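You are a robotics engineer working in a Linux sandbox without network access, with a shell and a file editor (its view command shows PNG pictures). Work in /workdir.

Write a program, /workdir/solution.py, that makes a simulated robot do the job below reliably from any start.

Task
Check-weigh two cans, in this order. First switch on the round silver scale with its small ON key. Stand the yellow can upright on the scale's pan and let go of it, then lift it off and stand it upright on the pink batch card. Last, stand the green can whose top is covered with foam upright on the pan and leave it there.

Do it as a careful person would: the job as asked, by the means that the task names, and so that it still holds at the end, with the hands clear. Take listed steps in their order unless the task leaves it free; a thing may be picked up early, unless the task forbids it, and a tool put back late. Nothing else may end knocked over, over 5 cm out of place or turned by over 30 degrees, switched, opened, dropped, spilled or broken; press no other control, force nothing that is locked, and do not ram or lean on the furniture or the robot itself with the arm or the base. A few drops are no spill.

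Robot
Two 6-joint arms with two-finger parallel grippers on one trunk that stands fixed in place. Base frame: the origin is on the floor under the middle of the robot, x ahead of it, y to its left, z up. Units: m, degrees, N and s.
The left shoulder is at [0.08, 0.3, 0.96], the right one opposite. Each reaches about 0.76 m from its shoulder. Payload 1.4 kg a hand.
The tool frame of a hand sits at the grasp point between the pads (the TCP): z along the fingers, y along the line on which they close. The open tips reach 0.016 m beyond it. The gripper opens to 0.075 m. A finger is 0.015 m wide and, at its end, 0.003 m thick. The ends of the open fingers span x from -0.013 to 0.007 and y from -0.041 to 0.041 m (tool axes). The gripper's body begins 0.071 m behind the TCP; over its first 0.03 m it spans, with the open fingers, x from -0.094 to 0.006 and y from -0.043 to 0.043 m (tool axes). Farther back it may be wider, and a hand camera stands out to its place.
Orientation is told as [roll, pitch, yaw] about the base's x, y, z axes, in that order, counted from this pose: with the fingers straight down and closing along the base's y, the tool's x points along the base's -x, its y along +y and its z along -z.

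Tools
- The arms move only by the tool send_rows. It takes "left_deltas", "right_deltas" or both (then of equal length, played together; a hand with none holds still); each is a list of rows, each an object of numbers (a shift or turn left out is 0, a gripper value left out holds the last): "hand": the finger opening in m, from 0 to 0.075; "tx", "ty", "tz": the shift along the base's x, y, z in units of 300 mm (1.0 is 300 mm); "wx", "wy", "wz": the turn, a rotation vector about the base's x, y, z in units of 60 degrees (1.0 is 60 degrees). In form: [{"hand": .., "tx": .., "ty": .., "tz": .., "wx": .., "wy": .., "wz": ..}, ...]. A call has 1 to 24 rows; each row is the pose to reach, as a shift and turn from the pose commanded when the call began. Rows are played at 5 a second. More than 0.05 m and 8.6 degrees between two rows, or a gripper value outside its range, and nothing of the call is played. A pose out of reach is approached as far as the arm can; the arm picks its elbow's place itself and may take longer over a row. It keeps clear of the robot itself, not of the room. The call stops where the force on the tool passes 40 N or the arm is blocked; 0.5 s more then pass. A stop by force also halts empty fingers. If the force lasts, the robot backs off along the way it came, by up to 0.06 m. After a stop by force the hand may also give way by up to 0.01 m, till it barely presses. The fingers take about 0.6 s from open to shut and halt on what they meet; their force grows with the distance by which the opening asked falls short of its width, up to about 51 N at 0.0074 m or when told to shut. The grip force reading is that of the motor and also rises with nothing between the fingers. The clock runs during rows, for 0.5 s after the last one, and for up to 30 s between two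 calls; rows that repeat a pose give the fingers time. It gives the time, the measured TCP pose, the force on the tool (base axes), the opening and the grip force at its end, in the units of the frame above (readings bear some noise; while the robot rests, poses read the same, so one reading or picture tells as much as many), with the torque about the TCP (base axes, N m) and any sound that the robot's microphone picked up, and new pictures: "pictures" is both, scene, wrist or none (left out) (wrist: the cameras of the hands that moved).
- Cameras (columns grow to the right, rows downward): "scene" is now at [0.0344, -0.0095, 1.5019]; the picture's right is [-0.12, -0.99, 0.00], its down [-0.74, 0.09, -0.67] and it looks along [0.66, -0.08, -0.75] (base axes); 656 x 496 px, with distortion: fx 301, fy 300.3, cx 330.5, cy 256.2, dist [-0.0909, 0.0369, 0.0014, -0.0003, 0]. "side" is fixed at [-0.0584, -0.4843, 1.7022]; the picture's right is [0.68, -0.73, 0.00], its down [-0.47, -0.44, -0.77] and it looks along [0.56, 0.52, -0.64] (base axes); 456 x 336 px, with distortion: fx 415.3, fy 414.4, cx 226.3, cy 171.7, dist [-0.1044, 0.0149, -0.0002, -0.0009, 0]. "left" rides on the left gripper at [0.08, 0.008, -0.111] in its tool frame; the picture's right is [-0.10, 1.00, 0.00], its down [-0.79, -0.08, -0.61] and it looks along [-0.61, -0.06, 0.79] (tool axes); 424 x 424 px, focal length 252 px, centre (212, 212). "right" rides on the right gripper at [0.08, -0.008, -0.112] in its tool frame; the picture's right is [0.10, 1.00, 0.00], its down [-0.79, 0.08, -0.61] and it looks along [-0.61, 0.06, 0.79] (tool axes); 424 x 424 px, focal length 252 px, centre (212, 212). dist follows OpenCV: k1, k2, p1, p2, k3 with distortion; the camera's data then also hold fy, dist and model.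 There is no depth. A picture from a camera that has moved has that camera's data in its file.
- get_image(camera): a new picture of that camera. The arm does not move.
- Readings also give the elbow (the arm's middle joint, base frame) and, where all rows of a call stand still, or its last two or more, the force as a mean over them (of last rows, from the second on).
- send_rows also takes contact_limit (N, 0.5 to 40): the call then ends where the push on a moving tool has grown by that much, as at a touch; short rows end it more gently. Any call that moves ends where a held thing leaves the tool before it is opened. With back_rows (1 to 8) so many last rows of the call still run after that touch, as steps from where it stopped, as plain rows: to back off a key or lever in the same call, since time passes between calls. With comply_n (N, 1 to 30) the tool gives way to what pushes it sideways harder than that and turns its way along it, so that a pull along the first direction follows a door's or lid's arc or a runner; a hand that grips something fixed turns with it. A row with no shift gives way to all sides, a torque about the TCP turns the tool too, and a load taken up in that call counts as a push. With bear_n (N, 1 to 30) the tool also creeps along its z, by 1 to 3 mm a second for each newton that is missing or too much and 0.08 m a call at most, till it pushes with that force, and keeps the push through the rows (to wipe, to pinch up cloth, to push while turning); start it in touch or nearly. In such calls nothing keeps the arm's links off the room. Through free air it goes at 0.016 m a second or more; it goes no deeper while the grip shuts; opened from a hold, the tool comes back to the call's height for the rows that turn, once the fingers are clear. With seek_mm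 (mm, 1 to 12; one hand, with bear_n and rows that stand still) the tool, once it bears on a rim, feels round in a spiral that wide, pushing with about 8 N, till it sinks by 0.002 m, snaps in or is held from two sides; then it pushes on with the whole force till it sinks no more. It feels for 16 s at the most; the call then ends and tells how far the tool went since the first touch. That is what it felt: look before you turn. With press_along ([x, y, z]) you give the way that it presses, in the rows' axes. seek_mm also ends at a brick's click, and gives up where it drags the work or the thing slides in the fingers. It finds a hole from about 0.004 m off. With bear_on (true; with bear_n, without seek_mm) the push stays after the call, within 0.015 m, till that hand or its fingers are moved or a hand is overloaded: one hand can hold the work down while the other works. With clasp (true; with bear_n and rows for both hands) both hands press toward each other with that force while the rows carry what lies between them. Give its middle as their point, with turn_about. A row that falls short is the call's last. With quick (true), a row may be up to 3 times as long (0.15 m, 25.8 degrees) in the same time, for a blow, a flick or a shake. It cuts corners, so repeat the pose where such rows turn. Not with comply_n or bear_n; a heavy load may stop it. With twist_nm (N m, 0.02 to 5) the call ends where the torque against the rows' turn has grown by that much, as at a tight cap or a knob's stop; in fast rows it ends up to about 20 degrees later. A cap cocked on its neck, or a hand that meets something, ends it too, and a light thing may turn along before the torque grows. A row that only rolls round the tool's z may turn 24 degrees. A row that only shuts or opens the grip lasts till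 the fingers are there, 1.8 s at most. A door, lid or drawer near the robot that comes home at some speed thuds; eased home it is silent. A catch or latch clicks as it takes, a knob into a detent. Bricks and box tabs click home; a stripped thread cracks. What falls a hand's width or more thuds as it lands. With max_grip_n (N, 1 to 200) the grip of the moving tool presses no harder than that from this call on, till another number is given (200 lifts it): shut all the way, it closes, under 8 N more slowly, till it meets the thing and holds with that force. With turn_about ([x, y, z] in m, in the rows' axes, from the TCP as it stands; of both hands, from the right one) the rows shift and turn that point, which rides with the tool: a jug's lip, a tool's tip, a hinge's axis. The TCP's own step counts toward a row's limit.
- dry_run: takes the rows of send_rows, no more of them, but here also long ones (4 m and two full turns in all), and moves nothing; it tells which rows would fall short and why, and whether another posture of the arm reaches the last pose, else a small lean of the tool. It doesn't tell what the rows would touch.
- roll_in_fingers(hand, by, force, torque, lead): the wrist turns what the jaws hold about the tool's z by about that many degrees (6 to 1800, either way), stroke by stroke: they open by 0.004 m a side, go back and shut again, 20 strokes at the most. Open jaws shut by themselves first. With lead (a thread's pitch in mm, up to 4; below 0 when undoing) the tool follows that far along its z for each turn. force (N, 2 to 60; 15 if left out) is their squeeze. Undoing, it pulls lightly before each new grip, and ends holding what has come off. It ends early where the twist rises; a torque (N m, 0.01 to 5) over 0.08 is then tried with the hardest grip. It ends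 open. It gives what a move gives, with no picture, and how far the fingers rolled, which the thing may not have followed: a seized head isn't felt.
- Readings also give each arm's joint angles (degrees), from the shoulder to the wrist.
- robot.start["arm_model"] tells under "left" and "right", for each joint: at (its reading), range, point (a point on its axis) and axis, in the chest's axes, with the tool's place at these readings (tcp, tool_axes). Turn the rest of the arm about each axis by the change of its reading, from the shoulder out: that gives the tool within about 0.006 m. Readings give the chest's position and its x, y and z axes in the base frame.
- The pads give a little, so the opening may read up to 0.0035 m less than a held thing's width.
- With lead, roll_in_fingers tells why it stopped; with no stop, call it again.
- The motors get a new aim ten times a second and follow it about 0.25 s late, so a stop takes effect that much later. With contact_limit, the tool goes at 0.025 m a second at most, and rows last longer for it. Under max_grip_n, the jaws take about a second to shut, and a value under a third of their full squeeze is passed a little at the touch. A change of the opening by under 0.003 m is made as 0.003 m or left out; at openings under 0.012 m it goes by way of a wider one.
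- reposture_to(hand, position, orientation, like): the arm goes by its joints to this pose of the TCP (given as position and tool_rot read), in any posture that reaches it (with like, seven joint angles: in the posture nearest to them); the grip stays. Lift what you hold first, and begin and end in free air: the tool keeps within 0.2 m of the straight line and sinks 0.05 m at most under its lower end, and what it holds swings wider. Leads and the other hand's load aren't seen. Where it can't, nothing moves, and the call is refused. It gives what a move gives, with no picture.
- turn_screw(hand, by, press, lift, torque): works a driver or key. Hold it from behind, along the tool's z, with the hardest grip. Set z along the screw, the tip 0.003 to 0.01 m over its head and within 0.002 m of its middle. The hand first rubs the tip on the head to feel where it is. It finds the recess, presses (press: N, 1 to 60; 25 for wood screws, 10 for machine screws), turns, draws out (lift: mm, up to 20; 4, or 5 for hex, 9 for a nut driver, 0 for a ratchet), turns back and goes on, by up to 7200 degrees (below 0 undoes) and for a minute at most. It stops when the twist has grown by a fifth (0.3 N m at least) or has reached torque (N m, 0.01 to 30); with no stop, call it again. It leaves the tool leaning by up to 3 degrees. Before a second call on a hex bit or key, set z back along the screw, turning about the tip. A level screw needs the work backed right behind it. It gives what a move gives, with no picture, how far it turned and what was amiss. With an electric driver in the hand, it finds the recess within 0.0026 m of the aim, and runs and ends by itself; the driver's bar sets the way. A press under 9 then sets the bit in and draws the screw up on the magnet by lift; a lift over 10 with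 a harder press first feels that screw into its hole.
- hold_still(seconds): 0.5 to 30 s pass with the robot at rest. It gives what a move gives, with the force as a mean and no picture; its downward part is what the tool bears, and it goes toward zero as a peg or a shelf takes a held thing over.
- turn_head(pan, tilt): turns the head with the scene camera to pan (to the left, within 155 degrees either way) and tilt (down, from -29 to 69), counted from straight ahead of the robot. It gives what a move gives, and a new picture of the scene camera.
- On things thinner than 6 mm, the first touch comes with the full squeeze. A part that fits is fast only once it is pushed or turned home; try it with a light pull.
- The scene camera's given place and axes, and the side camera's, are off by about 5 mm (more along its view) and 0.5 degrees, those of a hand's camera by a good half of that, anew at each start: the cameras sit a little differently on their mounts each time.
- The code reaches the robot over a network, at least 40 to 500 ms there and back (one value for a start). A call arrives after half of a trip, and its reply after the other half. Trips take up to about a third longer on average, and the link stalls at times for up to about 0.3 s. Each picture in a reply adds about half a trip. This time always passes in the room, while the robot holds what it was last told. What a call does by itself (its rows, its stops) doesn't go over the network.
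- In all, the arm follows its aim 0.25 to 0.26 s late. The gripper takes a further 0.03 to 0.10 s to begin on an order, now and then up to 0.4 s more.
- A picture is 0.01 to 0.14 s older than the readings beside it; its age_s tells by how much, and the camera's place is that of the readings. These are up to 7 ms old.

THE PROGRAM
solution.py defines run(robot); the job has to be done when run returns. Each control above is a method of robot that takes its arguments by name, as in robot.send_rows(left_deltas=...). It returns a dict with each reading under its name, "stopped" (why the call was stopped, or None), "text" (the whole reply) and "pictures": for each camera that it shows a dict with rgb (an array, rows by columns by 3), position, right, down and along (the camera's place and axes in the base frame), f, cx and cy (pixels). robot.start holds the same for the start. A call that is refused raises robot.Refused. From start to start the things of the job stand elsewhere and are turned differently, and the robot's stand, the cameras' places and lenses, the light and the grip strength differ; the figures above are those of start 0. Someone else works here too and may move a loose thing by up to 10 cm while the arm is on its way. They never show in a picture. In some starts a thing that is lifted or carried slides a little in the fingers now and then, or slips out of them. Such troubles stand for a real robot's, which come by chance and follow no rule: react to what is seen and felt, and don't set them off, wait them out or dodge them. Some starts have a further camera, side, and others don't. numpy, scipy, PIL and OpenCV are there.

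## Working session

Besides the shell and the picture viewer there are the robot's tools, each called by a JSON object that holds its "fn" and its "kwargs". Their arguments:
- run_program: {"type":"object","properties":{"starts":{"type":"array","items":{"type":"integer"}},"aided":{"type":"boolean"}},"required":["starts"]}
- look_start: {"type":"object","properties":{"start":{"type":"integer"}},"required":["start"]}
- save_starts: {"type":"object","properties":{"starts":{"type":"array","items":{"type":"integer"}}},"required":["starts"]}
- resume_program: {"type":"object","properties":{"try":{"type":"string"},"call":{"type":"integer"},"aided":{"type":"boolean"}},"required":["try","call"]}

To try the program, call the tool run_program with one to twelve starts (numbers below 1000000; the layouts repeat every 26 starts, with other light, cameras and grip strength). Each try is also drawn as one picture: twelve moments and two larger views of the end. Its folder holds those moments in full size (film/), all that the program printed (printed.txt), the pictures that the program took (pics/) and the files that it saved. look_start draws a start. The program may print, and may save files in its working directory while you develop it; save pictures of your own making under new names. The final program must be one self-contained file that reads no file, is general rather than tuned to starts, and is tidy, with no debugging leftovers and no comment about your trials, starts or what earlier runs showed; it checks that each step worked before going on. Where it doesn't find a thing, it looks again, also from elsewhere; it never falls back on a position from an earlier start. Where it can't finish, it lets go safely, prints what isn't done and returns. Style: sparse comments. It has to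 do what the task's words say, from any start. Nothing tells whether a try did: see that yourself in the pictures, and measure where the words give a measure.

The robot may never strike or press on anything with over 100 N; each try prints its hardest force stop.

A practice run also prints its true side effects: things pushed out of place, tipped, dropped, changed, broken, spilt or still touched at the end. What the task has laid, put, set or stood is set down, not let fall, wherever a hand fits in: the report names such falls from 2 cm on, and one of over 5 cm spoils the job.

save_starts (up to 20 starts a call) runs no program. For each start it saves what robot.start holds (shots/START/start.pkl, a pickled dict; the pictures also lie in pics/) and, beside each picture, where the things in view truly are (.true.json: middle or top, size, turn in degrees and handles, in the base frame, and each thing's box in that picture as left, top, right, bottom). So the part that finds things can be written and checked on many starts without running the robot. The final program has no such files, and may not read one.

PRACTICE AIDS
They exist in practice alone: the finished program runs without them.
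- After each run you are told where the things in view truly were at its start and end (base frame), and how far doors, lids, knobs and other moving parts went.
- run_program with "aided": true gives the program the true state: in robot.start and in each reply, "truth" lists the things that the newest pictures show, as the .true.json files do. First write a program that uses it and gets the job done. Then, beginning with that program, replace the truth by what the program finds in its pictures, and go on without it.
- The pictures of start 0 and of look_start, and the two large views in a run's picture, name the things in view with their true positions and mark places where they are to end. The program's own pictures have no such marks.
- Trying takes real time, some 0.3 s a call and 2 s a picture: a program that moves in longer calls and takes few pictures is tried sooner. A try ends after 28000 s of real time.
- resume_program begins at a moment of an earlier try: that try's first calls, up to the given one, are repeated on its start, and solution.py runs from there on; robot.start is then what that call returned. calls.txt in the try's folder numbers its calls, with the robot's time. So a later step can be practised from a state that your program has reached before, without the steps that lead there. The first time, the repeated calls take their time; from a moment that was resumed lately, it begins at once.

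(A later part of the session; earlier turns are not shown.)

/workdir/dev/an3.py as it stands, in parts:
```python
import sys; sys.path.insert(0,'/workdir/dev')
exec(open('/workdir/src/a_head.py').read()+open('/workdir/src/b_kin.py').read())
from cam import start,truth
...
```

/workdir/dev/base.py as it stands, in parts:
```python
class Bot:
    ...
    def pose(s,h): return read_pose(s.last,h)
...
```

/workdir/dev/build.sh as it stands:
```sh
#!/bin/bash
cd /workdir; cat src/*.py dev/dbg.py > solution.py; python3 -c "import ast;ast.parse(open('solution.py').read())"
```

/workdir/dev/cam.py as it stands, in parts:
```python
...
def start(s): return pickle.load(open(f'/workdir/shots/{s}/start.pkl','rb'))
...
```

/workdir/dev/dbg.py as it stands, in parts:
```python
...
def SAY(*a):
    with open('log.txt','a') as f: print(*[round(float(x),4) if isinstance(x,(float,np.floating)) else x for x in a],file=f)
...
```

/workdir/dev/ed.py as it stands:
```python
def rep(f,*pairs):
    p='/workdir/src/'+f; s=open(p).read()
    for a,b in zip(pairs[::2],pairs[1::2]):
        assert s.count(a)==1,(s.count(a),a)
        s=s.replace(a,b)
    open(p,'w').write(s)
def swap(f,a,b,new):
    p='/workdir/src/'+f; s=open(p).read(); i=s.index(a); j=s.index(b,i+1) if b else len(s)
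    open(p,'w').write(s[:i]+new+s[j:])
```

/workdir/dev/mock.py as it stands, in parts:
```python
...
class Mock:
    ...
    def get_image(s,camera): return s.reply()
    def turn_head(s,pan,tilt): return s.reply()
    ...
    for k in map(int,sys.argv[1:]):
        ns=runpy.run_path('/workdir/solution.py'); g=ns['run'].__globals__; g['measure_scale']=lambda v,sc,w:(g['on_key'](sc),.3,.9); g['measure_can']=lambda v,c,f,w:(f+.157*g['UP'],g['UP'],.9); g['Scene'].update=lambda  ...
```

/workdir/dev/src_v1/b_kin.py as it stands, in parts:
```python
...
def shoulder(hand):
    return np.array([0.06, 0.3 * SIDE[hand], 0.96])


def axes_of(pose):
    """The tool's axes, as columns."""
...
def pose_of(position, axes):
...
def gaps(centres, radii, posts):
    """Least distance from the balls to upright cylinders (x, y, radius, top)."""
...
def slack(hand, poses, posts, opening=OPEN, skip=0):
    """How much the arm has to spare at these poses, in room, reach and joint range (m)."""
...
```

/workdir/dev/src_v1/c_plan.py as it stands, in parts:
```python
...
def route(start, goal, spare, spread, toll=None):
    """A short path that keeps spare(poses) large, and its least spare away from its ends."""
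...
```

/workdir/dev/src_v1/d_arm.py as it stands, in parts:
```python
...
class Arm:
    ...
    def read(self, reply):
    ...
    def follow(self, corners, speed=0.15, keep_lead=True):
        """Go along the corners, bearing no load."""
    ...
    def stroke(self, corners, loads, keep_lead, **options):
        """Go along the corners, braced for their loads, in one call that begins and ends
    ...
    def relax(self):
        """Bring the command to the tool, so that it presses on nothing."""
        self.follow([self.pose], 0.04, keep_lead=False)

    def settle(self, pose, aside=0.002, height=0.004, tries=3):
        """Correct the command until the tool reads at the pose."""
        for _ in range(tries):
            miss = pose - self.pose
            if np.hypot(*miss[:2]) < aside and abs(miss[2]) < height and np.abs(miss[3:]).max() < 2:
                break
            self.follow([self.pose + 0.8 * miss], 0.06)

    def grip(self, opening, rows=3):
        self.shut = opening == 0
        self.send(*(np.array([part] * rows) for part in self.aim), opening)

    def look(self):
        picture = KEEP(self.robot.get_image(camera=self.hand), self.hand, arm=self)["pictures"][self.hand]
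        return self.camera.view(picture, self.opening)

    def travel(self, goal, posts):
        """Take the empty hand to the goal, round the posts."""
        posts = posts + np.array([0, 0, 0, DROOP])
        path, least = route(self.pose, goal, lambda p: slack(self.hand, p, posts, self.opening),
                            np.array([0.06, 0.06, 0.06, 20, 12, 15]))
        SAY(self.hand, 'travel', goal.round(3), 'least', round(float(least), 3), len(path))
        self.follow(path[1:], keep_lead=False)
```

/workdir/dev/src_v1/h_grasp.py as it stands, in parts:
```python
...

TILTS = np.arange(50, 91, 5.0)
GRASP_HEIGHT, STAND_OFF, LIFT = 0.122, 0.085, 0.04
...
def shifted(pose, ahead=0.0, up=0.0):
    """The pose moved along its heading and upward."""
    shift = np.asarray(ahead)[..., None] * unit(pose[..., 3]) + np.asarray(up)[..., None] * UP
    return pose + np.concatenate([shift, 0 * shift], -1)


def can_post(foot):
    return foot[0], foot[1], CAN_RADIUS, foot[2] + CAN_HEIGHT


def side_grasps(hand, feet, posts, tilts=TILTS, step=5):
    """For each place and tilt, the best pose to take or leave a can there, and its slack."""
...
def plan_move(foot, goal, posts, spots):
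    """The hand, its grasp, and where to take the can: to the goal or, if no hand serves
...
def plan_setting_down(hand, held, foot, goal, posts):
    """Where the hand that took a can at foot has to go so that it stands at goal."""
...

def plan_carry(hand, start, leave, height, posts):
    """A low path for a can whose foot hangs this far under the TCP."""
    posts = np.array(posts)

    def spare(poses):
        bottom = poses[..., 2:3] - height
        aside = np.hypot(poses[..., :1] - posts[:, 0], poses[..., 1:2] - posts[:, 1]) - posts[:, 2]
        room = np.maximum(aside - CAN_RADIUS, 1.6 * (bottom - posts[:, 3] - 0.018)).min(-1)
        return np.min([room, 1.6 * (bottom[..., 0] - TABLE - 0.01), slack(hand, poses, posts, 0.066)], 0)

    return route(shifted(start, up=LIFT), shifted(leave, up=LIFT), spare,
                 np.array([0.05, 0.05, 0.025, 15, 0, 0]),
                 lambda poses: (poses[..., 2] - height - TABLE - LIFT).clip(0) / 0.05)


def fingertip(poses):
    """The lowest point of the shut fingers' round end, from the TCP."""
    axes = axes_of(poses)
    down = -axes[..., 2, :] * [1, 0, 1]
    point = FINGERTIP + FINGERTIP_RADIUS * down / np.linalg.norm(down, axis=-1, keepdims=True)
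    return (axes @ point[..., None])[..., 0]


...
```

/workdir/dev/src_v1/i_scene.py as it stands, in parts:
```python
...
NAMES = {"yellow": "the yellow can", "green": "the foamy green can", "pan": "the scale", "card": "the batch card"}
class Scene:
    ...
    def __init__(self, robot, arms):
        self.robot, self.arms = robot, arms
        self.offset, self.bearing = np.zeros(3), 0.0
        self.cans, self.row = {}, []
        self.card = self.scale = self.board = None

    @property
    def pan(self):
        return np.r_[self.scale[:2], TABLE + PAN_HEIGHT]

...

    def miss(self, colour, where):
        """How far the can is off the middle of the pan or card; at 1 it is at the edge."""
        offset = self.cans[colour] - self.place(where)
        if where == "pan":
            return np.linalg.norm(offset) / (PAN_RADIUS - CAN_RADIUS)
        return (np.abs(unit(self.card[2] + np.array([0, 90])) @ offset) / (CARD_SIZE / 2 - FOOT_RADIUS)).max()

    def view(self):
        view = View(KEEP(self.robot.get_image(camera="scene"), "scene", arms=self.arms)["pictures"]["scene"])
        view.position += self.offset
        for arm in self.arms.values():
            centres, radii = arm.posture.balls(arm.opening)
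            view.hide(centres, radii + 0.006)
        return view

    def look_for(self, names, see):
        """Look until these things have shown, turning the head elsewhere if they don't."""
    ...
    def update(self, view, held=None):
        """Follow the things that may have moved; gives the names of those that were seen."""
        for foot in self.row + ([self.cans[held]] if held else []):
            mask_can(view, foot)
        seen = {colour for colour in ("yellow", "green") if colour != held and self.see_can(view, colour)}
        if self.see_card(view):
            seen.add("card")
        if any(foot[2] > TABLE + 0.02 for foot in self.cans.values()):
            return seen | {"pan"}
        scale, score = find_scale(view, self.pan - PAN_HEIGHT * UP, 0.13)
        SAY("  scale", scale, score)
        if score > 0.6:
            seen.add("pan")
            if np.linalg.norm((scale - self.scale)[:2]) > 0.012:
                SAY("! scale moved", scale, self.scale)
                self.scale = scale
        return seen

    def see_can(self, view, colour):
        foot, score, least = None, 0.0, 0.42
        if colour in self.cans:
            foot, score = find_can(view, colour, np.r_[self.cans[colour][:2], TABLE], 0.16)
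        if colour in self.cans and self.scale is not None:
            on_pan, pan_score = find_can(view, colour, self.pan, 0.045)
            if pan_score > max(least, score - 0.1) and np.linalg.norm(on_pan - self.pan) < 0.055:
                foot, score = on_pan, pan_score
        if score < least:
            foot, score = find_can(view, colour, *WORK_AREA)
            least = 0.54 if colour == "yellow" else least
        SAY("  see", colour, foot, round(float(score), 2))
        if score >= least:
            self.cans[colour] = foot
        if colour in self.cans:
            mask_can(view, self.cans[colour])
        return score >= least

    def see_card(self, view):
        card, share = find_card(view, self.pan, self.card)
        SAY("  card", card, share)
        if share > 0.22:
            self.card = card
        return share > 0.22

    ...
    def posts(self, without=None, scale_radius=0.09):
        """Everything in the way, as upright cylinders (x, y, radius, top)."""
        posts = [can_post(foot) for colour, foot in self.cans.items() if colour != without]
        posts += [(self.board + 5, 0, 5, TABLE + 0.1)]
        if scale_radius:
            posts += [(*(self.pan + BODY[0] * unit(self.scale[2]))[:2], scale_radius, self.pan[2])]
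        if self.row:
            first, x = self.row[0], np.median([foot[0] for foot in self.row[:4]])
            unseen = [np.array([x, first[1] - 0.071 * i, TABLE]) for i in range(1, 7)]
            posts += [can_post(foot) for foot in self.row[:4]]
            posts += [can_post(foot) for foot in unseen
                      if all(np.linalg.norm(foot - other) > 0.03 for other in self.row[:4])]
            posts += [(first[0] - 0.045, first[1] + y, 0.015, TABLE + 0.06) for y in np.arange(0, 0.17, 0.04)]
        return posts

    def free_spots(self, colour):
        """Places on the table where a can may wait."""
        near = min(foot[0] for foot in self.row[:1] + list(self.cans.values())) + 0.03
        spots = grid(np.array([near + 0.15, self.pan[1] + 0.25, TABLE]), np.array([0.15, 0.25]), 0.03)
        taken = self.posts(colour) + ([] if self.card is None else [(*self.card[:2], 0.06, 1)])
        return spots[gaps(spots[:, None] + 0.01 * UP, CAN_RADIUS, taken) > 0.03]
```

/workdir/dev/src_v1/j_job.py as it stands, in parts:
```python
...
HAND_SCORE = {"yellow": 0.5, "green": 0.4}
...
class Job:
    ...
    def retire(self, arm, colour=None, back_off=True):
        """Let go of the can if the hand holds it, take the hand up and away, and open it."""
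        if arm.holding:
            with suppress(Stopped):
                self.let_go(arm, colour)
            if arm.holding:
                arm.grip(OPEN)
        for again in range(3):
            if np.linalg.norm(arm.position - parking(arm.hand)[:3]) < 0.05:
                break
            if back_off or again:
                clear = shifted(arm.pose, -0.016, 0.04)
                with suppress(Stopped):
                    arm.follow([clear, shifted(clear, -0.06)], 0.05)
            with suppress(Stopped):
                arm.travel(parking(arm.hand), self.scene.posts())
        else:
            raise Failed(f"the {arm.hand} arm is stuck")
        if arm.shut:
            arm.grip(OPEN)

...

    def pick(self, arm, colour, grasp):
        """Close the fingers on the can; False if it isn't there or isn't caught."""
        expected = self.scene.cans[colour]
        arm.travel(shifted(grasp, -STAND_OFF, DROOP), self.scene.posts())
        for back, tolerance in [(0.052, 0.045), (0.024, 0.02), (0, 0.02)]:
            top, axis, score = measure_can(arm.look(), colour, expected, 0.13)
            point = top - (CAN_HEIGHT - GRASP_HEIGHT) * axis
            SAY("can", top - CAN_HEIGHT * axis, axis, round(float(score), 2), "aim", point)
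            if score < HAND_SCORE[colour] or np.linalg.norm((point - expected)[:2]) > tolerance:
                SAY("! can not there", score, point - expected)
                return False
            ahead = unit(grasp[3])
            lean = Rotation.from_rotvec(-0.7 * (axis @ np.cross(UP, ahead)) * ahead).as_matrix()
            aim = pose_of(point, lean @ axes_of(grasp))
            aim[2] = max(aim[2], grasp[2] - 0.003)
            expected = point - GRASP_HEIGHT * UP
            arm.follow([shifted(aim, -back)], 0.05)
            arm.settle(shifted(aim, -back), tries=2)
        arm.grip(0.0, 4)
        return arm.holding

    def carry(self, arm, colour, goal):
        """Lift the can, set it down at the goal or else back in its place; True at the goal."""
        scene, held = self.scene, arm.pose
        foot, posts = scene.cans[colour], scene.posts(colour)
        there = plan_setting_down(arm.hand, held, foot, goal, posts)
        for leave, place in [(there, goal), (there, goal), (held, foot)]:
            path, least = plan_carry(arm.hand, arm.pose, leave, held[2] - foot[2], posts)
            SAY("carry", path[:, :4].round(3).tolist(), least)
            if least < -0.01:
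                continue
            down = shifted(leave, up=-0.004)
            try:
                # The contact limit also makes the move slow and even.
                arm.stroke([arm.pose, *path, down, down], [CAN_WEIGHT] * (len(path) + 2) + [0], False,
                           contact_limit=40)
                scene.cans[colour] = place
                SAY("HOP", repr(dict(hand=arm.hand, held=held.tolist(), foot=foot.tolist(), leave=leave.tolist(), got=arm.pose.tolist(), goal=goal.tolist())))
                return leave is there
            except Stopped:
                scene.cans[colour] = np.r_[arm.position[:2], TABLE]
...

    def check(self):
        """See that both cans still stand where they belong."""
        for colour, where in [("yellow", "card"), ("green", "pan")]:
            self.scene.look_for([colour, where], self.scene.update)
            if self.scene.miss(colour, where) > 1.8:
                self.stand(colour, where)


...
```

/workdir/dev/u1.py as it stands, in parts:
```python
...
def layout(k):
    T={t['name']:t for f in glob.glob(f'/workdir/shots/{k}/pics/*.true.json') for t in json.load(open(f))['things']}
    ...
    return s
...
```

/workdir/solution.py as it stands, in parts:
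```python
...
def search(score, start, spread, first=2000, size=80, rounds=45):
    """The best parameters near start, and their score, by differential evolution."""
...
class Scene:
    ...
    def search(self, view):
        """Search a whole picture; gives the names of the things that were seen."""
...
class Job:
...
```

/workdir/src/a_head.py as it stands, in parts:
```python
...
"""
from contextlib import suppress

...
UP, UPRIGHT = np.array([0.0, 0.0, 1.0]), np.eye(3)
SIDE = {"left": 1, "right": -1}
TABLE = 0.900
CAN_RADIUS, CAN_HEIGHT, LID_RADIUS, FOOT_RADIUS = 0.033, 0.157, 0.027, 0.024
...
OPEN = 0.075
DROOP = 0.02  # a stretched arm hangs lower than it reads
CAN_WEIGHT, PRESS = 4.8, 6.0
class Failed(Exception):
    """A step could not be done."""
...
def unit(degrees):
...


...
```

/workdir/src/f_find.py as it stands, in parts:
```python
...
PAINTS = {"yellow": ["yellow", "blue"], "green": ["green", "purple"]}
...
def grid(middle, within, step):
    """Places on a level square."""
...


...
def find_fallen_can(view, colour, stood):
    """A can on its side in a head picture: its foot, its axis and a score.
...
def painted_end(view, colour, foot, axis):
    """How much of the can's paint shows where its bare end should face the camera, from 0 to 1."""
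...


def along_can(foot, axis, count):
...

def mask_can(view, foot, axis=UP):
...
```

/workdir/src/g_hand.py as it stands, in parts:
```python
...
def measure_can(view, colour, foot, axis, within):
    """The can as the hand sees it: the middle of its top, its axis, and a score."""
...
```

View /workdir/dev/t.png

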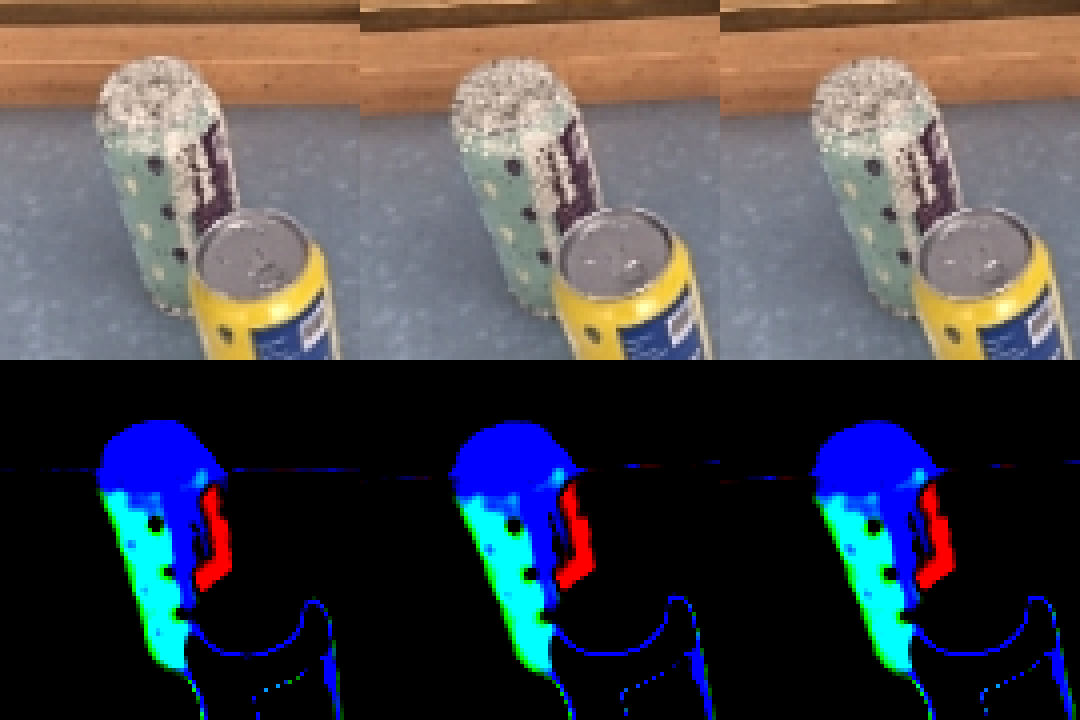

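```bash
cd /workdir/dev && cat > /tmp/e.py <<'E'
import sys; sys.path.insert(0,'/workdir/dev')
from ed import *
rep('h_grasp.py','''def can_post(foot):
    return foot[0], foot[1], CAN_RADIUS, foot[2] + CAN_HEIGHT
''','''def can_posts(foot, axis=UP):
    if axis[2] > 0.5:
        return [(foot[0], foot[1], CAN_RADIUS, foot[2] + CAN_HEIGHT)]
    return [(x, y, CAN_RADIUS + 0.004, z + CAN_RADIUS) for x, y, z in along_can(foot, axis, 4)]
''')
swap('h_grasp.py','def plan_carry(','def fingertip','''def top_grasps(hand, middles, bearings, posts):
    """For cans that lie with these middles and bearings: the poses that take them near the top,
    with each lean from the can's axis and each swing round it, and their slack."""
    swings = Rotation.from_rotvec(np.outer(np.arange(-24, 25, 8), [1, 0, 0]), degrees=True).as_matrix()
    shapes = [[pose_of(np.zeros(3), swing @ axes_of(np.array([0, 0, 0, 0, lean - 90, 0]))) for swing in swings]
              for lean in LEANS]
    poses = np.tile(shapes, (len(middles), len(bearings), 1, 1, 1))
    poses[..., :3] = (middles[:, None] + (GRASP_HEIGHT - CAN_HEIGHT / 2) * unit(bearings))[:, :, None, None]
    towards = poses[..., :3] - shoulder(hand)
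    outward = np.degrees(np.arctan2(towards[..., 1], towards[..., 0]))
    turn = (poses[..., 3] + bearings[:, None, None] - outward + 180) % 360 - 180
    poses[..., 3] = outward + turn
    # Heading and roll are ill defined near straight down, and jump at a half turn.
    plain = (poses[..., 4] > 17) & (np.abs([turn + 50 * np.sign(turn), poses[..., 5], turn - poses[..., 5]])
                                    < 165).all(0)
    spare = np.full(plain.shape, -1.0)
    spare[plain] = np.min([slack(hand, pose, posts) for pose in
                           (poses[plain], shifted(poses[plain], up=STAND_OFF + DROOP))], 0)
    return poses, np.minimum(spare, 0.02)


def plan_righting(foot, axis, posts, spots):
    """How to stand a fallen can up or, if no hand can, to lay it where one can:
    the slack, the hand, its grasp, its pose for letting go, and the can's foot and axis then."""
    middles = np.r_[[foot + CAN_HEIGHT / 2 * axis], spots + CAN_RADIUS * UP]
    bearings = np.degrees(np.arctan2(axis[1], axis[0])) + np.arange(0, 360, 30.0)
    feet = middles[:, None] - CAN_HEIGHT / 2 * unit(bearings)
    room = gaps(np.stack([feet, np.roll(feet, 6, 1)], -2), CAN_RADIUS, posts) - 0.01
    way = 0.01 * np.linalg.norm(middles - middles[0], axis=1)
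    lying = {hand: top_grasps(hand, middles, bearings, posts) for hand in SIDE}
    steep = LEANS <= 90
    rightable = np.max([spare[:, :, steep].max((2, 3)) for _, spare in lying.values()], 0)
    standing, laying = [], []
    for hand, (poses, spare) in lying.items():
        leaves, there = side_grasps(hand, spots, posts, LEANS[steep], 14)
        value = np.minimum(spare[0, 0, steep], there[..., None]) - way[1:, None, None]
        spot, lean, swing = np.unravel_index(value.argmax(), value.shape)
        standing.append((value.max(), hand, poses[0, 0, lean, swing], leaves[spot, lean], spots[spot], UP))
        for end in (0, 6):  # it may be taken at either end
            poses, spare = np.roll(poses, -end, 1), np.roll(spare, -end, 1)
            value = np.minimum(np.minimum(spare[0, 0], spare), np.minimum(rightable, room)[..., None, None])
            value += (0.2 * rightable - way[:, None])[..., None, None]
            place, turn, lean, swing = np.unravel_index(value.argmax(), value.shape)
            laying.append((value.max(), hand, poses[0, 0, lean, swing], poses[place, turn, lean, swing],
                           feet[place, turn], unit(bearings[turn])))
    best = max(standing, key=lambda plan: plan[0])
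    return best if best[0] > 0.004 else max(standing + laying, key=lambda plan: plan[0])


def plan_carry(hand, start, leave, can, posts):
    """A low path for a held can, whose foot, middle and top are given in the tool frame."""
    posts = np.array(posts)

    def underside(poses):
        points = poses[..., None, :3] + can @ np.swapaxes(axes_of(poses), -1, -2)
        level = np.linalg.norm(points[..., :1, :2] - points[..., -1:, :2], axis=-1, keepdims=True) / CAN_HEIGHT
        return np.moveaxis(points - CAN_RADIUS * level * UP, -1, 0)

    def spare(poses):
        x, y, bottom = underside(poses)[..., None]
        aside = np.hypot(x - posts[:, 0], y - posts[:, 1]) - posts[:, 2] - CAN_RADIUS
        room = np.minimum(np.maximum(aside, 1.6 * (bottom - posts[:, 3] - 0.018)), 1.6 * (bottom - TABLE - 0.01))
        return np.minimum(room.min((-1, -2)), slack(hand, poses, posts, 0.066))

    return route(shifted(start, up=LIFT), shifted(leave, up=LIFT), spare,
                 np.array([0.05, 0.05, 0.025, 15, 0, 0]),
                 lambda poses: (underside(poses)[2].min(-1) - TABLE - LIFT).clip(0) / 0.05)


''')
rep('h_grasp.py','TILTS = np.arange(50, 91, 5.0)','TILTS, LEANS = np.arange(50, 91, 5.0), np.arange(55, 126, 10.0)')

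rep('i_scene.py','''        self.cans, self.row = {}, []
        self.card = self.scale = self.board = None
''','''        self.cans, self.axes, self.row = {}, dict.fromkeys(PAINTS, UP), []
        self.card = self.scale = self.board = self.handled = None
''','''    def miss(self, colour, where):
        """How far the can is off the middle of the pan or card; at 1 it is at the edge."""
        offset = self.cans[colour] - self.place(where)
''','''    def fallen(self, colour):
        return self.axes[colour][2] < 0.5

    def miss(self, colour, where):
        """How far the can stands off the middle of the pan or card; at 1 it is at the edge."""
        offset = self.cans[colour] - self.place(where)
        if self.fallen(colour):
            return np.inf
''','''        for foot in self.row + ([self.cans[held]] if held else []):
            mask_can(view, foot)
''','''        for foot in self.row:
            mask_can(view, foot)
        if held:
            mask_can(view, self.cans[held], self.axes[held])
''','''        SAY("  see", colour, foot, round(float(score), 2))
        if score >= least:
            self.cans[colour] = foot
        if colour in self.cans:
            mask_can(view, self.cans[colour])
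        return score >= least
''','''        SAY("  see", colour, foot, round(float(score), 2))
        fits = [(foot, UP, score)] if score >= least else []
        if colour == self.handled:
            foot, axis, score = find_fallen_can(view, colour, self.cans[colour])
            SAY("  fallen", foot, axis, score, painted_end(view, colour, foot, axis))
            fits += [(foot, axis, score - 0.05)] if score > 0.48 else []
        if fits:
            self.cans[colour], self.axes[colour], _ = max(
                fits, key=lambda fit: fit[2] - 0.3 * painted_end(view, colour, *fit[:2]))
        if colour in self.cans:
            mask_can(view, self.cans[colour], self.axes[colour])
        return bool(fits)
''','''        posts = [can_post(foot) for colour, foot in self.cans.items() if colour != without]
        posts += [(self.board + 5, 0, 5, TABLE + 0.1)]
''','''        posts = [(self.board + 5, 0, 5, TABLE + 0.1)]
        for colour in sorted(set(self.cans) - {without}):
            posts += can_posts(self.cans[colour], self.axes[colour])
''','''            posts += [can_post(foot) for foot in self.row[:4]]
            posts += [can_post(foot) for foot in unseen
                      if all(np.linalg.norm(foot - other) > 0.03 for other in self.row[:4])]
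''','''            for foot in self.row[:4] + [foot for foot in unseen if all(
                    np.linalg.norm(foot - other) > 0.03 for other in self.row[:4])]:
                posts += can_posts(foot)
''','''    def free_spots(self, colour):
        """Places on the table where a can may wait."""
        near = min(foot[0] for foot in self.row[:1] + list(self.cans.values())) + 0.03
        spots = grid(np.array([near + 0.15, self.pan[1] + 0.25, TABLE]), np.array([0.15, 0.25]), 0.03)
''','''    def free_spots(self, colour, step=0.03):
        """Places on the table where a can may wait."""
        near = (self.row[0][0] if self.row else min(foot[0] for foot in self.cans.values())) + 0.03
        spots = grid(np.array([near + 0.15, self.pan[1] + 0.28, TABLE]), np.array([0.15, 0.28]), step)
''')

swap('j_job.py','    def pick(','    def check(','''    def pick(self, arm, colour, grasp):
        """Close the fingers on the can; False if it isn't there or isn't caught."""
        axes, along = axes_of(grasp), self.scene.axes[colour]
        along = -np.sign(along @ axes[:, 0]) * along
        inward = np.cross(axes[:, 1], along)
        inward *= np.sign(inward @ axes[:, 2])
        outward, point = -np.r_[inward, 0, 0, 0], grasp[:3]
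        arm.travel(shifted(grasp + STAND_OFF * outward, up=DROOP), self.scene.posts())
        for back, tolerance in [(0.052, 0.045), (0.024, 0.02), (0, 0.02)]:
            expected = point
            top, axis, score = measure_can(arm.look(), colour, expected - GRASP_HEIGHT * along, along, 0.13)
            point = top - (CAN_HEIGHT - GRASP_HEIGHT) * axis
            SAY("can", top - CAN_HEIGHT * axis, axis, round(float(score), 2), "aim", point)
            if score < HAND_SCORE[colour] or np.linalg.norm((point - expected)[:2]) > tolerance:
                SAY("! can not there", score, point - expected)
                return False
            lean = Rotation.from_rotvec(0.7 * (np.cross(along, axis) @ inward) * inward).as_matrix()
            aim = pose_of(point, lean @ axes)
            aim[2] = max(aim[2], grasp[2] - 0.003)
            arm.follow([aim + back * outward], 0.05)
            arm.settle(aim + back * outward, tries=2)
        arm.grip(0.0, 4)
        return arm.holding

    def carry(self, arm, colour, leave, foot, axis=UP):
        """Lift the can and take the hand to leave, where the can rests with this foot and axis,
        or else put it back; True if it got there."""
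        scene, held, posts = self.scene, arm.pose, self.scene.posts(colour)
        there, back = (leave, foot, axis), (held, scene.cans[colour], scene.axes[colour])
        along = -np.sign(back[2] @ arm.axes[:, 0]) * back[2]
        can = np.outer(np.linspace(0, CAN_HEIGHT, 3) - GRASP_HEIGHT, along)
        can = (can + (back[1][2] - held[2] - can[0, 2]) * UP) @ arm.axes
        for end in (there, there, back):
            path, least = plan_carry(arm.hand, arm.pose, end[0], can, posts)
            SAY("carry", path.round(3).tolist(), least)
            if least < -0.01:
                continue
            down = shifted(end[0], up=-0.004)
            try:
                # The contact limit also makes the move slow and even.
                arm.stroke([arm.pose, *path, down, down], [CAN_WEIGHT] * (len(path) + 2) + [0], False,
                           contact_limit=40)
                _, scene.cans[colour], scene.axes[colour] = end
                SAY("HOP", repr(dict(hand=arm.hand, held=held.tolist(), foot=back[1].tolist(), leave=leave.tolist(), got=arm.pose.tolist(), goal=foot.tolist())))
                return end is there
            except Stopped:
                scene.cans[colour] = np.r_[(arm.position + arm.axes @ can[0])[:2], TABLE]
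                if not arm.holding:
                    break
        return False

    def let_go(self, arm, colour):
        """Let the surface take the can, open, and centre the fingers so that none touches it."""
        for _ in range(6):
            arm.relax()
            if arm.aim[0][2] - arm.position[2] < 0.004:
                break
        arm.grip(OPEN)
        for _ in range(0 if self.scene.fallen(colour) else 2):
            top, axis, score = measure_can(arm.look(), colour, arm.position - GRASP_HEIGHT * UP, UP, 0.02)
            offset = top - arm.position
            aside = (offset - (offset @ axis) * axis) @ arm.axes[:, 1]
            SAY("  in hand", (np.array([aside, offset @ axis]) * 1000).round(1), round(float(score), 2), axis)
            if score < HAND_SCORE[colour] or abs(aside) < 0.0025:
                break
            step = np.clip(aside, -0.005, 0.005) * unit(arm.pose[3] + 90)
            arm.follow([arm.pose + np.r_[step, 0, 0, 0]], 0.03)

    @contextmanager
    def handling(self, hand, colour, spare):
        """An arm to move the can with; it ends empty and out of the way, whatever happens."""
        if spare < -0.003:
            raise Failed(f"no hand has room to move {NAMES[colour]}")
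        self.scene.handled = colour
        try:
            with suppress(Stopped):
                yield self.arms[hand]
        finally:
            self.retire(self.arms[hand], colour)

    def move(self, colour, where):
        """One try at taking an upright can to the pan or card; True if it was set down there."""
        scene = self.scene
        hand, grasp, spot, spare = plan_move(scene.cans[colour], scene.place(where), scene.posts(colour),
                                             scene.free_spots(colour))
        SAY("== move", colour, where, hand, grasp, spot, spare)
        with self.handling(hand, colour, spare) as arm:
            if self.pick(arm, colour, grasp):
                scene.update(scene.view(), held=colour)
                goal = scene.place(where) if spot is None else spot
                leave = plan_setting_down(hand, arm.pose, scene.cans[colour], goal, scene.posts(colour))
                return self.carry(arm, colour, leave, goal) and spot is None
        return False

    def right(self, colour):
        """One step towards standing a fallen can up again."""
        scene = self.scene
        spare, hand, grasp, leave, foot, axis = plan_righting(
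            scene.cans[colour], scene.axes[colour], scene.posts(colour), scene.free_spots(colour, 0.055))
        SAY("== right", colour, hand, grasp, leave, foot, axis, spare)
        with self.handling(hand, colour, spare) as arm:
            if self.pick(arm, colour, grasp):
                self.carry(arm, colour, shifted(leave, up=arm.pose[2] - grasp[2]), foot, axis)

    def stand(self, colour, where):
        """Stand a can on the pan or card, and see that it stands there."""
        scene, times_set_down = self.scene, 0
        scene.look_for([colour, where], scene.update)
        for _ in range(12):
            if scene.fallen(colour):
                self.right(colour)
            else:
                times_set_down += self.move(colour, where)
            scene.look_for([colour, where], scene.update)
            SAY("! miss", round(float(scene.miss(colour, where)), 2), times_set_down)
            if times_set_down and scene.miss(colour, where) < (0.75 if times_set_down == 1 else 1.2):
                return
        raise Failed(f"{NAMES[colour]} would not stand on {NAMES[where]}")

''')
rep('j_job.py','arm.follow([clear, shifted(clear, -0.06)], 0.05)','arm.follow([clear, clear - 0.06 * np.r_[arm.axes[:, 2], 0, 0, 0]], 0.05)')
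rep('a_head.py','from contextlib import suppress','from contextlib import contextmanager, suppress')
E
python3 /tmp/e.py; sed -i "s/lambda v,c,f,w:(f+.157\*g\['UP'\],g\['UP'\],.9)/lambda v,c,f,a,w:(f+.157*a,a,.9)/" mock.py; ./build.sh; python3 mock.py 0 5
cat > u4.py <<'E'
from u1 import *
import time
from multiprocessing import Pool
def one(k):
    s=layout(k); out=[]; rng=np.random.default_rng(k)
    for c in s.cans:
      for d in rng.uniform(-180,180,5):
        ax=unit(float(d)); foot=s.cans[c]+.025*ax+.033*UP; posts=s.posts(c)
        pts=foot+np.array([.02,.08,.14])[:,None]*ax
        if gaps(pts[:,None],.033,posts).min()<0 or (foot+.08*ax)[0]<s.pan[0]-.2: continue
        line=f'{k} {c[0]} {foot[:2].round(2)} {d:.0f}:'; ok=0; t=time.time()
        for n in range(3):
            v,h,g,l,f2,a2=plan_righting(foot,ax,posts,s.free_spots(c,.055))
            if v<-.003: line+=' none %.3f'%v; break
            A=axes_of(g); al=-np.sign(ax@A[:,0])*ax
            assert np.abs(np.cross(g[:3]-foot,ax)).max()<1e-6
            can=np.outer(np.linspace(0,CAN_HEIGHT,3)-GRASP_HEIGHT,al)@A
            end=l[:3]+can@axes_of(l).T; assert min(np.abs(end[i]-f2).max() for i in (0,2))<.004,(end,f2,a2,g,l)
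            path,least=plan_carry(h,g,l,can,posts)
            line+=' | %s %s v%.0f c%.0f %s->%s'%('up' if a2[2] else 'lay',h[0],v*1000,least*1000,g[3:].round().astype(int).tolist(),l[3:].round().astype(int).tolist())
            if least<-.01: break
            foot,ax=f2,a2
            if a2[2]: ok=n+1; break
        out.append((ok,line+' %.1fs'%(time.time()-t)))
    return out
with Pool(2) as P: R=[x for o in P.map(one,range(26)) for x in o]
print(np.bincount([r[0] for r in R]))
for r in R[:6]+[r for r in R if r[0] in (0,3)][:25]: print(r[1])
E
time python3 u4.py
```

```text
Done.
0 ok 124 76 cpu 9.5
Done.
5 ok 186 109 cpu 12.8
[28 48 69]
0 y [0.4  0.06] -83: | lay r v20 c26 [97, 35, 0]->[-23, 35, 0] | up r v18 c37 [-6, 26, -162]->[-2, 65, 0] 1.6s
0 y [0.39 0.11] 113: | up l v17 c36 [-51, 26, -162]->[9, 65, 0] 0.8s
0 g [0.52 0.21] 149: | lay l v22 c45 [-31, 25, 0]->[-61, 25, 0] | up l v18 c36 [-45, 26, -162]->[-38, 65, 0] 1.2s
0 g [0.54 0.22] 83: | up l v8 c37 [-20, 24, -101]->[-2, 85, 0] 0.9s
0 g [0.52 0.21] 157: | lay l v22 c32 [-23, 35, 0]->[-83, 35, 0] | up l v18 c32 [-67, 26, -162]->[-11, 65, 0] 1.2s
1 y [ 0.46 -0.01] 4: | lay l v-2 c18 [-26, 42, -38]->[-86, 42, -38] | up r v13 c37 [78, 22, 132]->[12, 75, 0] 1.1s
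2 y [0.51 0.1 ] -86: none -0.009 0.3s
4 g [0.58 0.07] -117: none -0.010 0.3s
5 y [0.57 0.07] 6: none -0.065 0.3s
6 y [0.55 0.17] -56: none -0.006 0.3s
6 y [0.56 0.17] -47: none -0.020 0.3s
6 y [0.56 0.17] -45: none -0.023 0.3s
6 g [0.66 0.24] 63: none -0.024 0.3s
6 g [0.66 0.2 ] -61: none -0.021 0.3s
6 g [0.66 0.24] 65: none -0.025 0.3s
8 g [0.5 0.2] -22: | lay l v-3 c-14 [8, 42, 38]->[-82, 42, 38] 0.9s
9 g [0.59 0.3 ] -23: none -0.047 0.3s
10 y [0.58 0.09] -105: none -0.007 0.2s
12 y [0.39 0.08] -112: | up l v8 c-12 [-10, 24, 101]->[-39, 85, 0] 0.9s
16 y [0.54 0.1 ] -25: none -0.056 0.2s
18 y [0.59 0.12] -36: none -0.082 0.3s
18 g [0.62 0.35] 52: none -0.036 0.3s
20 y [0.68 0.16] -79: none -0.029 0.3s
20 g [0.53 0.31] -18: none -0.016 0.3s
21 y [0.6  0.18] 38: none -0.027 0.3s
21 y [0.6  0.18] 47: none -0.020 0.3s
21 g [0.61 0.26] -28: none -0.065 0.3s
22 y [0.51 0.07] -48: none -0.031 0.3s
22 y [0.51 0.11] 55: none -0.012 0.3s
22 y [0.52 0.08] -15: none -0.044 0.3s
23 g [0.63 0.25] 78: none -0.011 0.3s
real	1m19.384s
user	2m22.227s
sys	0m10.342s
```

```bash
cd /workdir/dev && cat > /tmp/e.py <<'E'
import sys; sys.path.insert(0,'/workdir/dev')
from ed import *
swap('h_grasp.py','def top_grasps(','def plan_carry','''def backed(pose, distance):
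    """The pose drawn back along its fingers."""
    shift = distance * axes_of(pose)[..., 2]
    return pose - np.concatenate([shift, 0 * shift], -1)


def top_grasps(hand, feet, bearings, height, posts):
    """For cans that lie with these feet and bearings: the poses that take them this far from
    the foot, with each lean from the can's axis and each swing round it, and their slack."""
    swings = Rotation.from_rotvec(np.outer(np.arange(-24, 25, 8), [1, 0, 0]), degrees=True).as_matrix()
    shapes = [[pose_of(np.zeros(3), swing @ axes_of(np.array([0, 0, 0, 0, lean - 90, 0]))) for swing in swings]
              for lean in LEANS]
    poses = np.tile(shapes, (*feet.shape[:2], 1, 1, 1))
    poses[..., :3] = (feet + height * unit(bearings))[:, :, None, None]
    towards = poses[..., :3] - shoulder(hand)
    outward = np.degrees(np.arctan2(towards[..., 1], towards[..., 0]))
    turn = (poses[..., 3] + bearings[:, None, None] - outward + 180) % 360 - 180
    poses[..., 3], tilt, roll = outward + turn, poses[..., 4], poses[..., 5]
    # Heading and roll are ill defined near straight down, and jump at a half turn.
    plain = (tilt > 17) & (np.abs(turn) < 115) & (np.abs(roll) < 165) & (np.abs(turn - roll) < 165)
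    chosen, spare = poses[plain], np.full(plain.shape, -1.0)
    spare[plain] = np.min([slack(hand, pose, posts) for pose in
                           (chosen, shifted(chosen, up=LIFT), shifted(backed(chosen, STAND_OFF), up=DROOP))], 0)
    return poses, np.minimum(spare, 0.02)


def plan_righting(foot, axis, posts, spots):
    """How to stand a fallen can up or, if no hand can, to lay it where one can:
    the slack, the hand, its grasp, its pose for letting go, and the can's foot and axis then."""
    middles = np.r_[[foot + CAN_HEIGHT / 2 * axis], spots + CAN_RADIUS * UP]
    way = 0.01 * np.linalg.norm(middles - middles[0], axis=1)[:, None, None]
    bearings = np.degrees(np.arctan2(axis[1], axis[0])) + np.arange(0, 360, 30.0)
    feet = middles[:, None] - CAN_HEIGHT / 2 * unit(bearings)
    plans, rightable, steep = [], -1, LEANS <= 90
    for hand in SIDE:
        poses, spare = top_grasps(hand, feet, bearings, GRASP_HEIGHT, posts)
        rightable = np.maximum(rightable, spare[:, :, steep].max((2, 3), keepdims=True))
        leaves, there = side_grasps(hand, spots, posts, LEANS[steep], 14)
        value = np.minimum(spare[0, 0, steep], there[..., None]) - way[1:]
        spot, lean, swing = np.unravel_index(value.argmax(), value.shape)
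        plans.append((value.max(), hand, poses[0, 0, lean, swing], leaves[spot, lean], spots[spot], UP))
    if max(plan[0] for plan in plans) < 0.005:
        room = gaps(np.stack([feet, np.roll(feet, 6, 1)], -2), CAN_RADIUS, posts)[..., None, None] - 0.01
        for hand in SIDE:
            both_ways = top_grasps(hand, feet, bearings, CAN_HEIGHT / 2, posts)
            for poses, spare in (both_ways, [np.roll(part, 6, 1) for part in both_ways]):
                value = np.minimum(np.minimum(spare[0, 0], spare), np.minimum(rightable, room))
                value += 0.2 * rightable - way[..., None]
                place, turn, lean, swing = np.unravel_index(value.argmax(), value.shape)
                plans.append((value.max(), hand, poses[0, 0, lean, swing], poses[place, turn, lean, swing],
                              feet[place, turn], unit(bearings[turn])))
    return max(plans, key=lambda plan: plan[0])


''')
rep('h_grasp.py','np.arange(55, 126, 10.0)','np.arange(65, 136, 10.0)')
swap('j_job.py','    def pick(','        for end in (there, there','''    def pick(self, arm, colour, grasp):
        """Close the fingers on the can; False if it isn't there or isn't caught."""
        scene, axes, point = self.scene, axes_of(grasp), grasp[:3]
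        along, height = scene.axes[colour], (point - scene.cans[colour]) @ scene.axes[colour]
        if along @ axes[:, 0] > 0:  # a lying can may be taken the other way round
            along, height = -along, CAN_HEIGHT - height
        inward = np.cross(along, axes[:, 1])

        def short_of(pose, distance):
            return backed(pose, distance) if scene.fallen(colour) else shifted(pose, -distance)

        arm.travel(shifted(short_of(grasp, STAND_OFF), up=DROOP), scene.posts())
        for back, tolerance in [(0.052, 0.045), (0.024, 0.02), (0, 0.02)]:
            top, axis, score = measure_can(arm.look(), colour, point - height * along, along, 0.13)
            expected, point = point, top - (CAN_HEIGHT - height) * axis
            SAY("can", top - CAN_HEIGHT * axis, axis, round(float(score), 2), "aim", point)
            if score < HAND_SCORE[colour] or np.linalg.norm((point - expected)[:2]) > tolerance:
                SAY("! can not there", score, point - expected)
                return False
            lean = Rotation.from_rotvec(0.7 * (np.cross(along, axis) @ inward) * inward).as_matrix()
            aim = pose_of(point, lean @ axes)
            aim[2] = max(aim[2], grasp[2] - 0.003)
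            arm.follow([short_of(aim, back)], 0.05)
            arm.settle(short_of(aim, back), tries=2)
        arm.grip(0.0, 4)
        return arm.holding

    def carry(self, arm, colour, leave, foot, axis=UP):
        """Lift the can and take the hand to leave, where the can rests with this foot and axis,
        or else put it back; True if it got there."""
        scene, held, posts = self.scene, arm.pose, self.scene.posts(colour)
        offset, along = scene.cans[colour] - arm.position, scene.axes[colour]
        offset[:2] = (offset @ along) * along[:2]
        can = (offset + np.outer(np.linspace(0, CAN_HEIGHT, 3), along)) @ arm.axes
        there, back = (leave, foot, axis), (held, scene.cans[colour], along)
''')
E
python3 /tmp/e.py; python3 - <<'E'
s=open('u4.py').read()
s=s.replace("can=np.outer(np.linspace(0,CAN_HEIGHT,3)-GRASP_HEIGHT,al)@A","can=(foot-g[:3]+np.outer(np.linspace(0,CAN_HEIGHT,3),ax))@A").replace("min(np.abs(end[i]-f2).max() for i in (0,2))","np.abs(end[0]-f2).max()")
open('u4.py','w').write(s)
E
time python3 u4.py | cut -c1-170
```

```text
[12 58 74  1]
0 y [0.4  0.06] -83: | lay r v20 c26 [97, 35, 0]->[-23, 35, 0] | up r v18 c37 [-6, 26, -162]->[-2, 65, 0] 2.2s
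0 y [0.39 0.11] 113: | up l v17 c36 [-51, 26, -162]->[9, 65, 0] 0.9s
0 g [0.52 0.21] 149: | lay l v22 c48 [-31, 25, 0]->[-61, 25, 0] | up l v18 c36 [-45, 26, -162]->[-38, 65, 0] 1.8s
0 g [0.54 0.22] 83: | up l v8 c37 [-20, 24, -101]->[-2, 85, 0] 1.0s
0 g [0.52 0.21] 157: | lay l v22 c32 [-7, 26, 18]->[-67, 26, 18] | up l v18 c32 [-67, 26, -162]->[-11, 65, 0] 1.7s
1 y [ 0.46 -0.01] 4: | lay l v21 c18 [-4, 46, -11]->[-94, 46, -11] | up r v18 c37 [78, 26, 162]->[-6, 65, 0] 2.0s
2 y [0.51 0.1 ] -86: none -0.010 0.7s
6 g [0.66 0.24] 63: none -0.004 0.8s
6 g [0.66 0.2 ] -61: none -0.019 0.7s
8 g [0.5 0.2] -22: | lay l v14 c-14 [-44, 38, -27]->[46, 38, -27] 1.4s
12 y [0.39 0.08] -112: | up l v8 c-12 [-10, 24, 101]->[-39, 85, 0] 0.9s
20 y [0.68 0.16] -79: none -0.021 0.9s
21 y [0.6  0.18] 38: none -0.025 0.7s
21 y [0.6  0.18] 47: none -0.033 0.7s
21 g [0.61 0.26] -28: | lay l v-2 c-12 [-28, 45, 0]->[62, 45, 0] 1.4s
22 y [0.51 0.07] -48: | lay l v2 c12 [-27, 38, 27]->[-87, 38, 27] | lay l v12 c12 [31, 34, -46]->[1, 34, -46] | up l v12 c20 [-4, 22, 132]->[3, 75, 0] 3.7s
22 y [0.51 0.11] 55: none -0.013 0.8s
22 y [0.52 0.08] -15: none -0.004 0.8s
25 y [0.64 0.15] -102: none -0.003 0.8s
real	1m58.492s
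user	3m24.578s
sys	0m22.277s
```

```bash
cd /workdir && cat > dev/test_fallen.py <<'E'

class _R:
    def __init__(s, robot):
        r = robot.turn_head(pan=0, tilt=48)
        s.start = dict(r); s.start["pictures"] = {h: robot.get_image(camera=h)["pictures"][h] for h in SIDE}
        s.send_rows, s.get_image, s.turn_head, s.Refused = robot.send_rows, robot.get_image, robot.turn_head, robot.Refused

def run(robot):
    job = Job(_R(robot)); s = job.scene
    for a in job.arms.values(): a.look()
    s.search(s.view())
    s.cans["green"] = np.array([.527, .303, .9]); s.handled = "green"
    job.stand("green", "pan"); job.check(); print("Done.")
E
dev/build.sh; cat dev/test_fallen.py >> solution.py
```

```text
(no output)
```

{"fn": "resume_program", "kwargs": {"try": "020_start25", "call": 97, "aided": true}}

```text
start 25: the program crashed; ended at 798 s after 204 calls; force stops 0; side effects: foamy tipped; picture: runs/024_start25/film.png
truly, at the start (base frame, m): pilsner can middle [0.641, 0.173, 0.978], turned -10.0 degrees; scale pan top [0.652, -0.113, 0.934], turned -90.0 degrees; batch card middle [0.697, 0.06, 0.901], turned 0.0 degrees; foamy dark ale can middle [0.513, 0.315, 0.978], turned -58.0 degrees; dark ale can middle [0.486, -0.229, 0.978], turned 5.0 degrees; dark ale can middle [0.498, -0.3, 0.978], turned 38.0 degrees; dark ale can middle [0.492, -0.159, 0.978], turned 125.0 degrees; can tab middle [0.478, -0.221, 1.054], turned to -0.0 degrees (shut 0.0, open 85.0); dark ale can middle [0.5, -0.379, 0.979], turned 26.0 degrees; can tab middle [0.49, -0.306, 1.054], turned to -0.0 degrees (shut 0.0, open 85.0); can tab middle [0.5, -0.167, 1.054], turned to -0.0 degrees (shut 0.0, open 85.0); can tab middle [0.49, -0.382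, 1.054], turned to -0.0 degrees (shut 0.0, open 85.0); dark ale can middle [0.501, -0.456, 0.979], turned -74.0 degrees; can tab middle [0.508, -0.448, 1.054], turned to -0.0 degrees (shut 0.0, open 85.0); dark ale can middle [0.5, -0.523, 0.979], turned 172.0 degrees; can tab middle [0.491, -0.527, 1.054], turned to -0.0 degrees (shut 0.0, open 85.0)
truly, at the end (base frame, m): pilsner can middle [0.691, 0.06, 0.981], turned 23.0 degrees; scale pan top [0.652, -0.113, 0.934], turned -90.0 degrees; batch card middle [0.697, 0.06, 0.901], turned 0.0 degrees; foamy dark ale can middle [0.509, 0.273, 0.933], turned -92.0 degrees; can tab middle [0.491, -0.527, 1.054], turned to -0.0 degrees (shut 0.0, open 85.0); can tab middle [0.49, -0.382, 1.054], turned to -0.0 degrees (shut 0.0, open 85.0); can tab middle [0.508, -0.448, 1.054], turned to -0.0 degrees (shut 0.0, open 85.0); can tab middle [0.508, -0.597, 1.054], turned to -0.0 degrees (shut 0.0, open 85.0); can tab middle [0.49, -0.306, 1.054], turned to -0.0 degrees (shut 0.0, open 85.0); dark ale can middle [0.501, -0.456, 0.979], turned -74.0 degrees; dark ale can middle [0.5, -0.523, 0.979], turned 172.0 degrees; can tab middle [0.504, -0.645, 1.054], turned to -0.0 degrees (shut 0.0, open 85.0); dark ale can middle [0.5, -0.379, 0.979], turned 26.0 degrees; dark ale can middle [0.501, -0.589, 0.979], turned -98.0 degrees; near outfeed clamp knob middle [0.402, -0.74, 1.007], turned to 0.0 degrees (shut 0.0, open 180.0); can tab middle [0.478, -0.221, 1.054], turned to -0.0 degrees (shut 0.0, open 85.0)
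truly, parts that move: can tab turns from 0 (shut) to 85 (open) degrees: -0 at the start, -0 to -0 on the way, -0 at the end; can tab turns from 0 (shut) to 85 (open) degrees: -0 at the start, -0 to -0 on the way, -0 at the end; can tab turns from 0 (shut) to 85 (open) degrees: -0 at the start, -0 to -0 on the way, -0 at the end; can tab turns from 0 (shut) to 85 (open) degrees: -0 at the start, -0 to -0 on the way, -0 at the end; can tab turns from 0 (shut) to 85 (open) degrees: -0 at the start, -0 to -0 on the way, -0 at the end; can tab turns from 0 (shut) to 85 (open) degrees: -0 at the start, -0 to -0 on the way, -0 at the end; can tab turns from 0 (shut) to 85 (open) degrees: -0 at the start, -0 to -0 on the way, -0 at the end; can tab turns from 0 (shut) to 85 (open) degrees: -0 at the start, -0 to -0 on the way, -0 at the end
Traceback (most recent call last):
  File "solution.py", line 1442, in run
    job.stand("green", "pan"); job.check(); print("Done.")
    ~~~~~~~~~^^^^^^^^^^^^^^^^
  File "solution.py", line 1379, in stand
    raise Failed(f"{NAMES[colour]} would not stand on {NAMES[where]}")
<run_path>.Failed: the foamy green can would not stand on the scale
```

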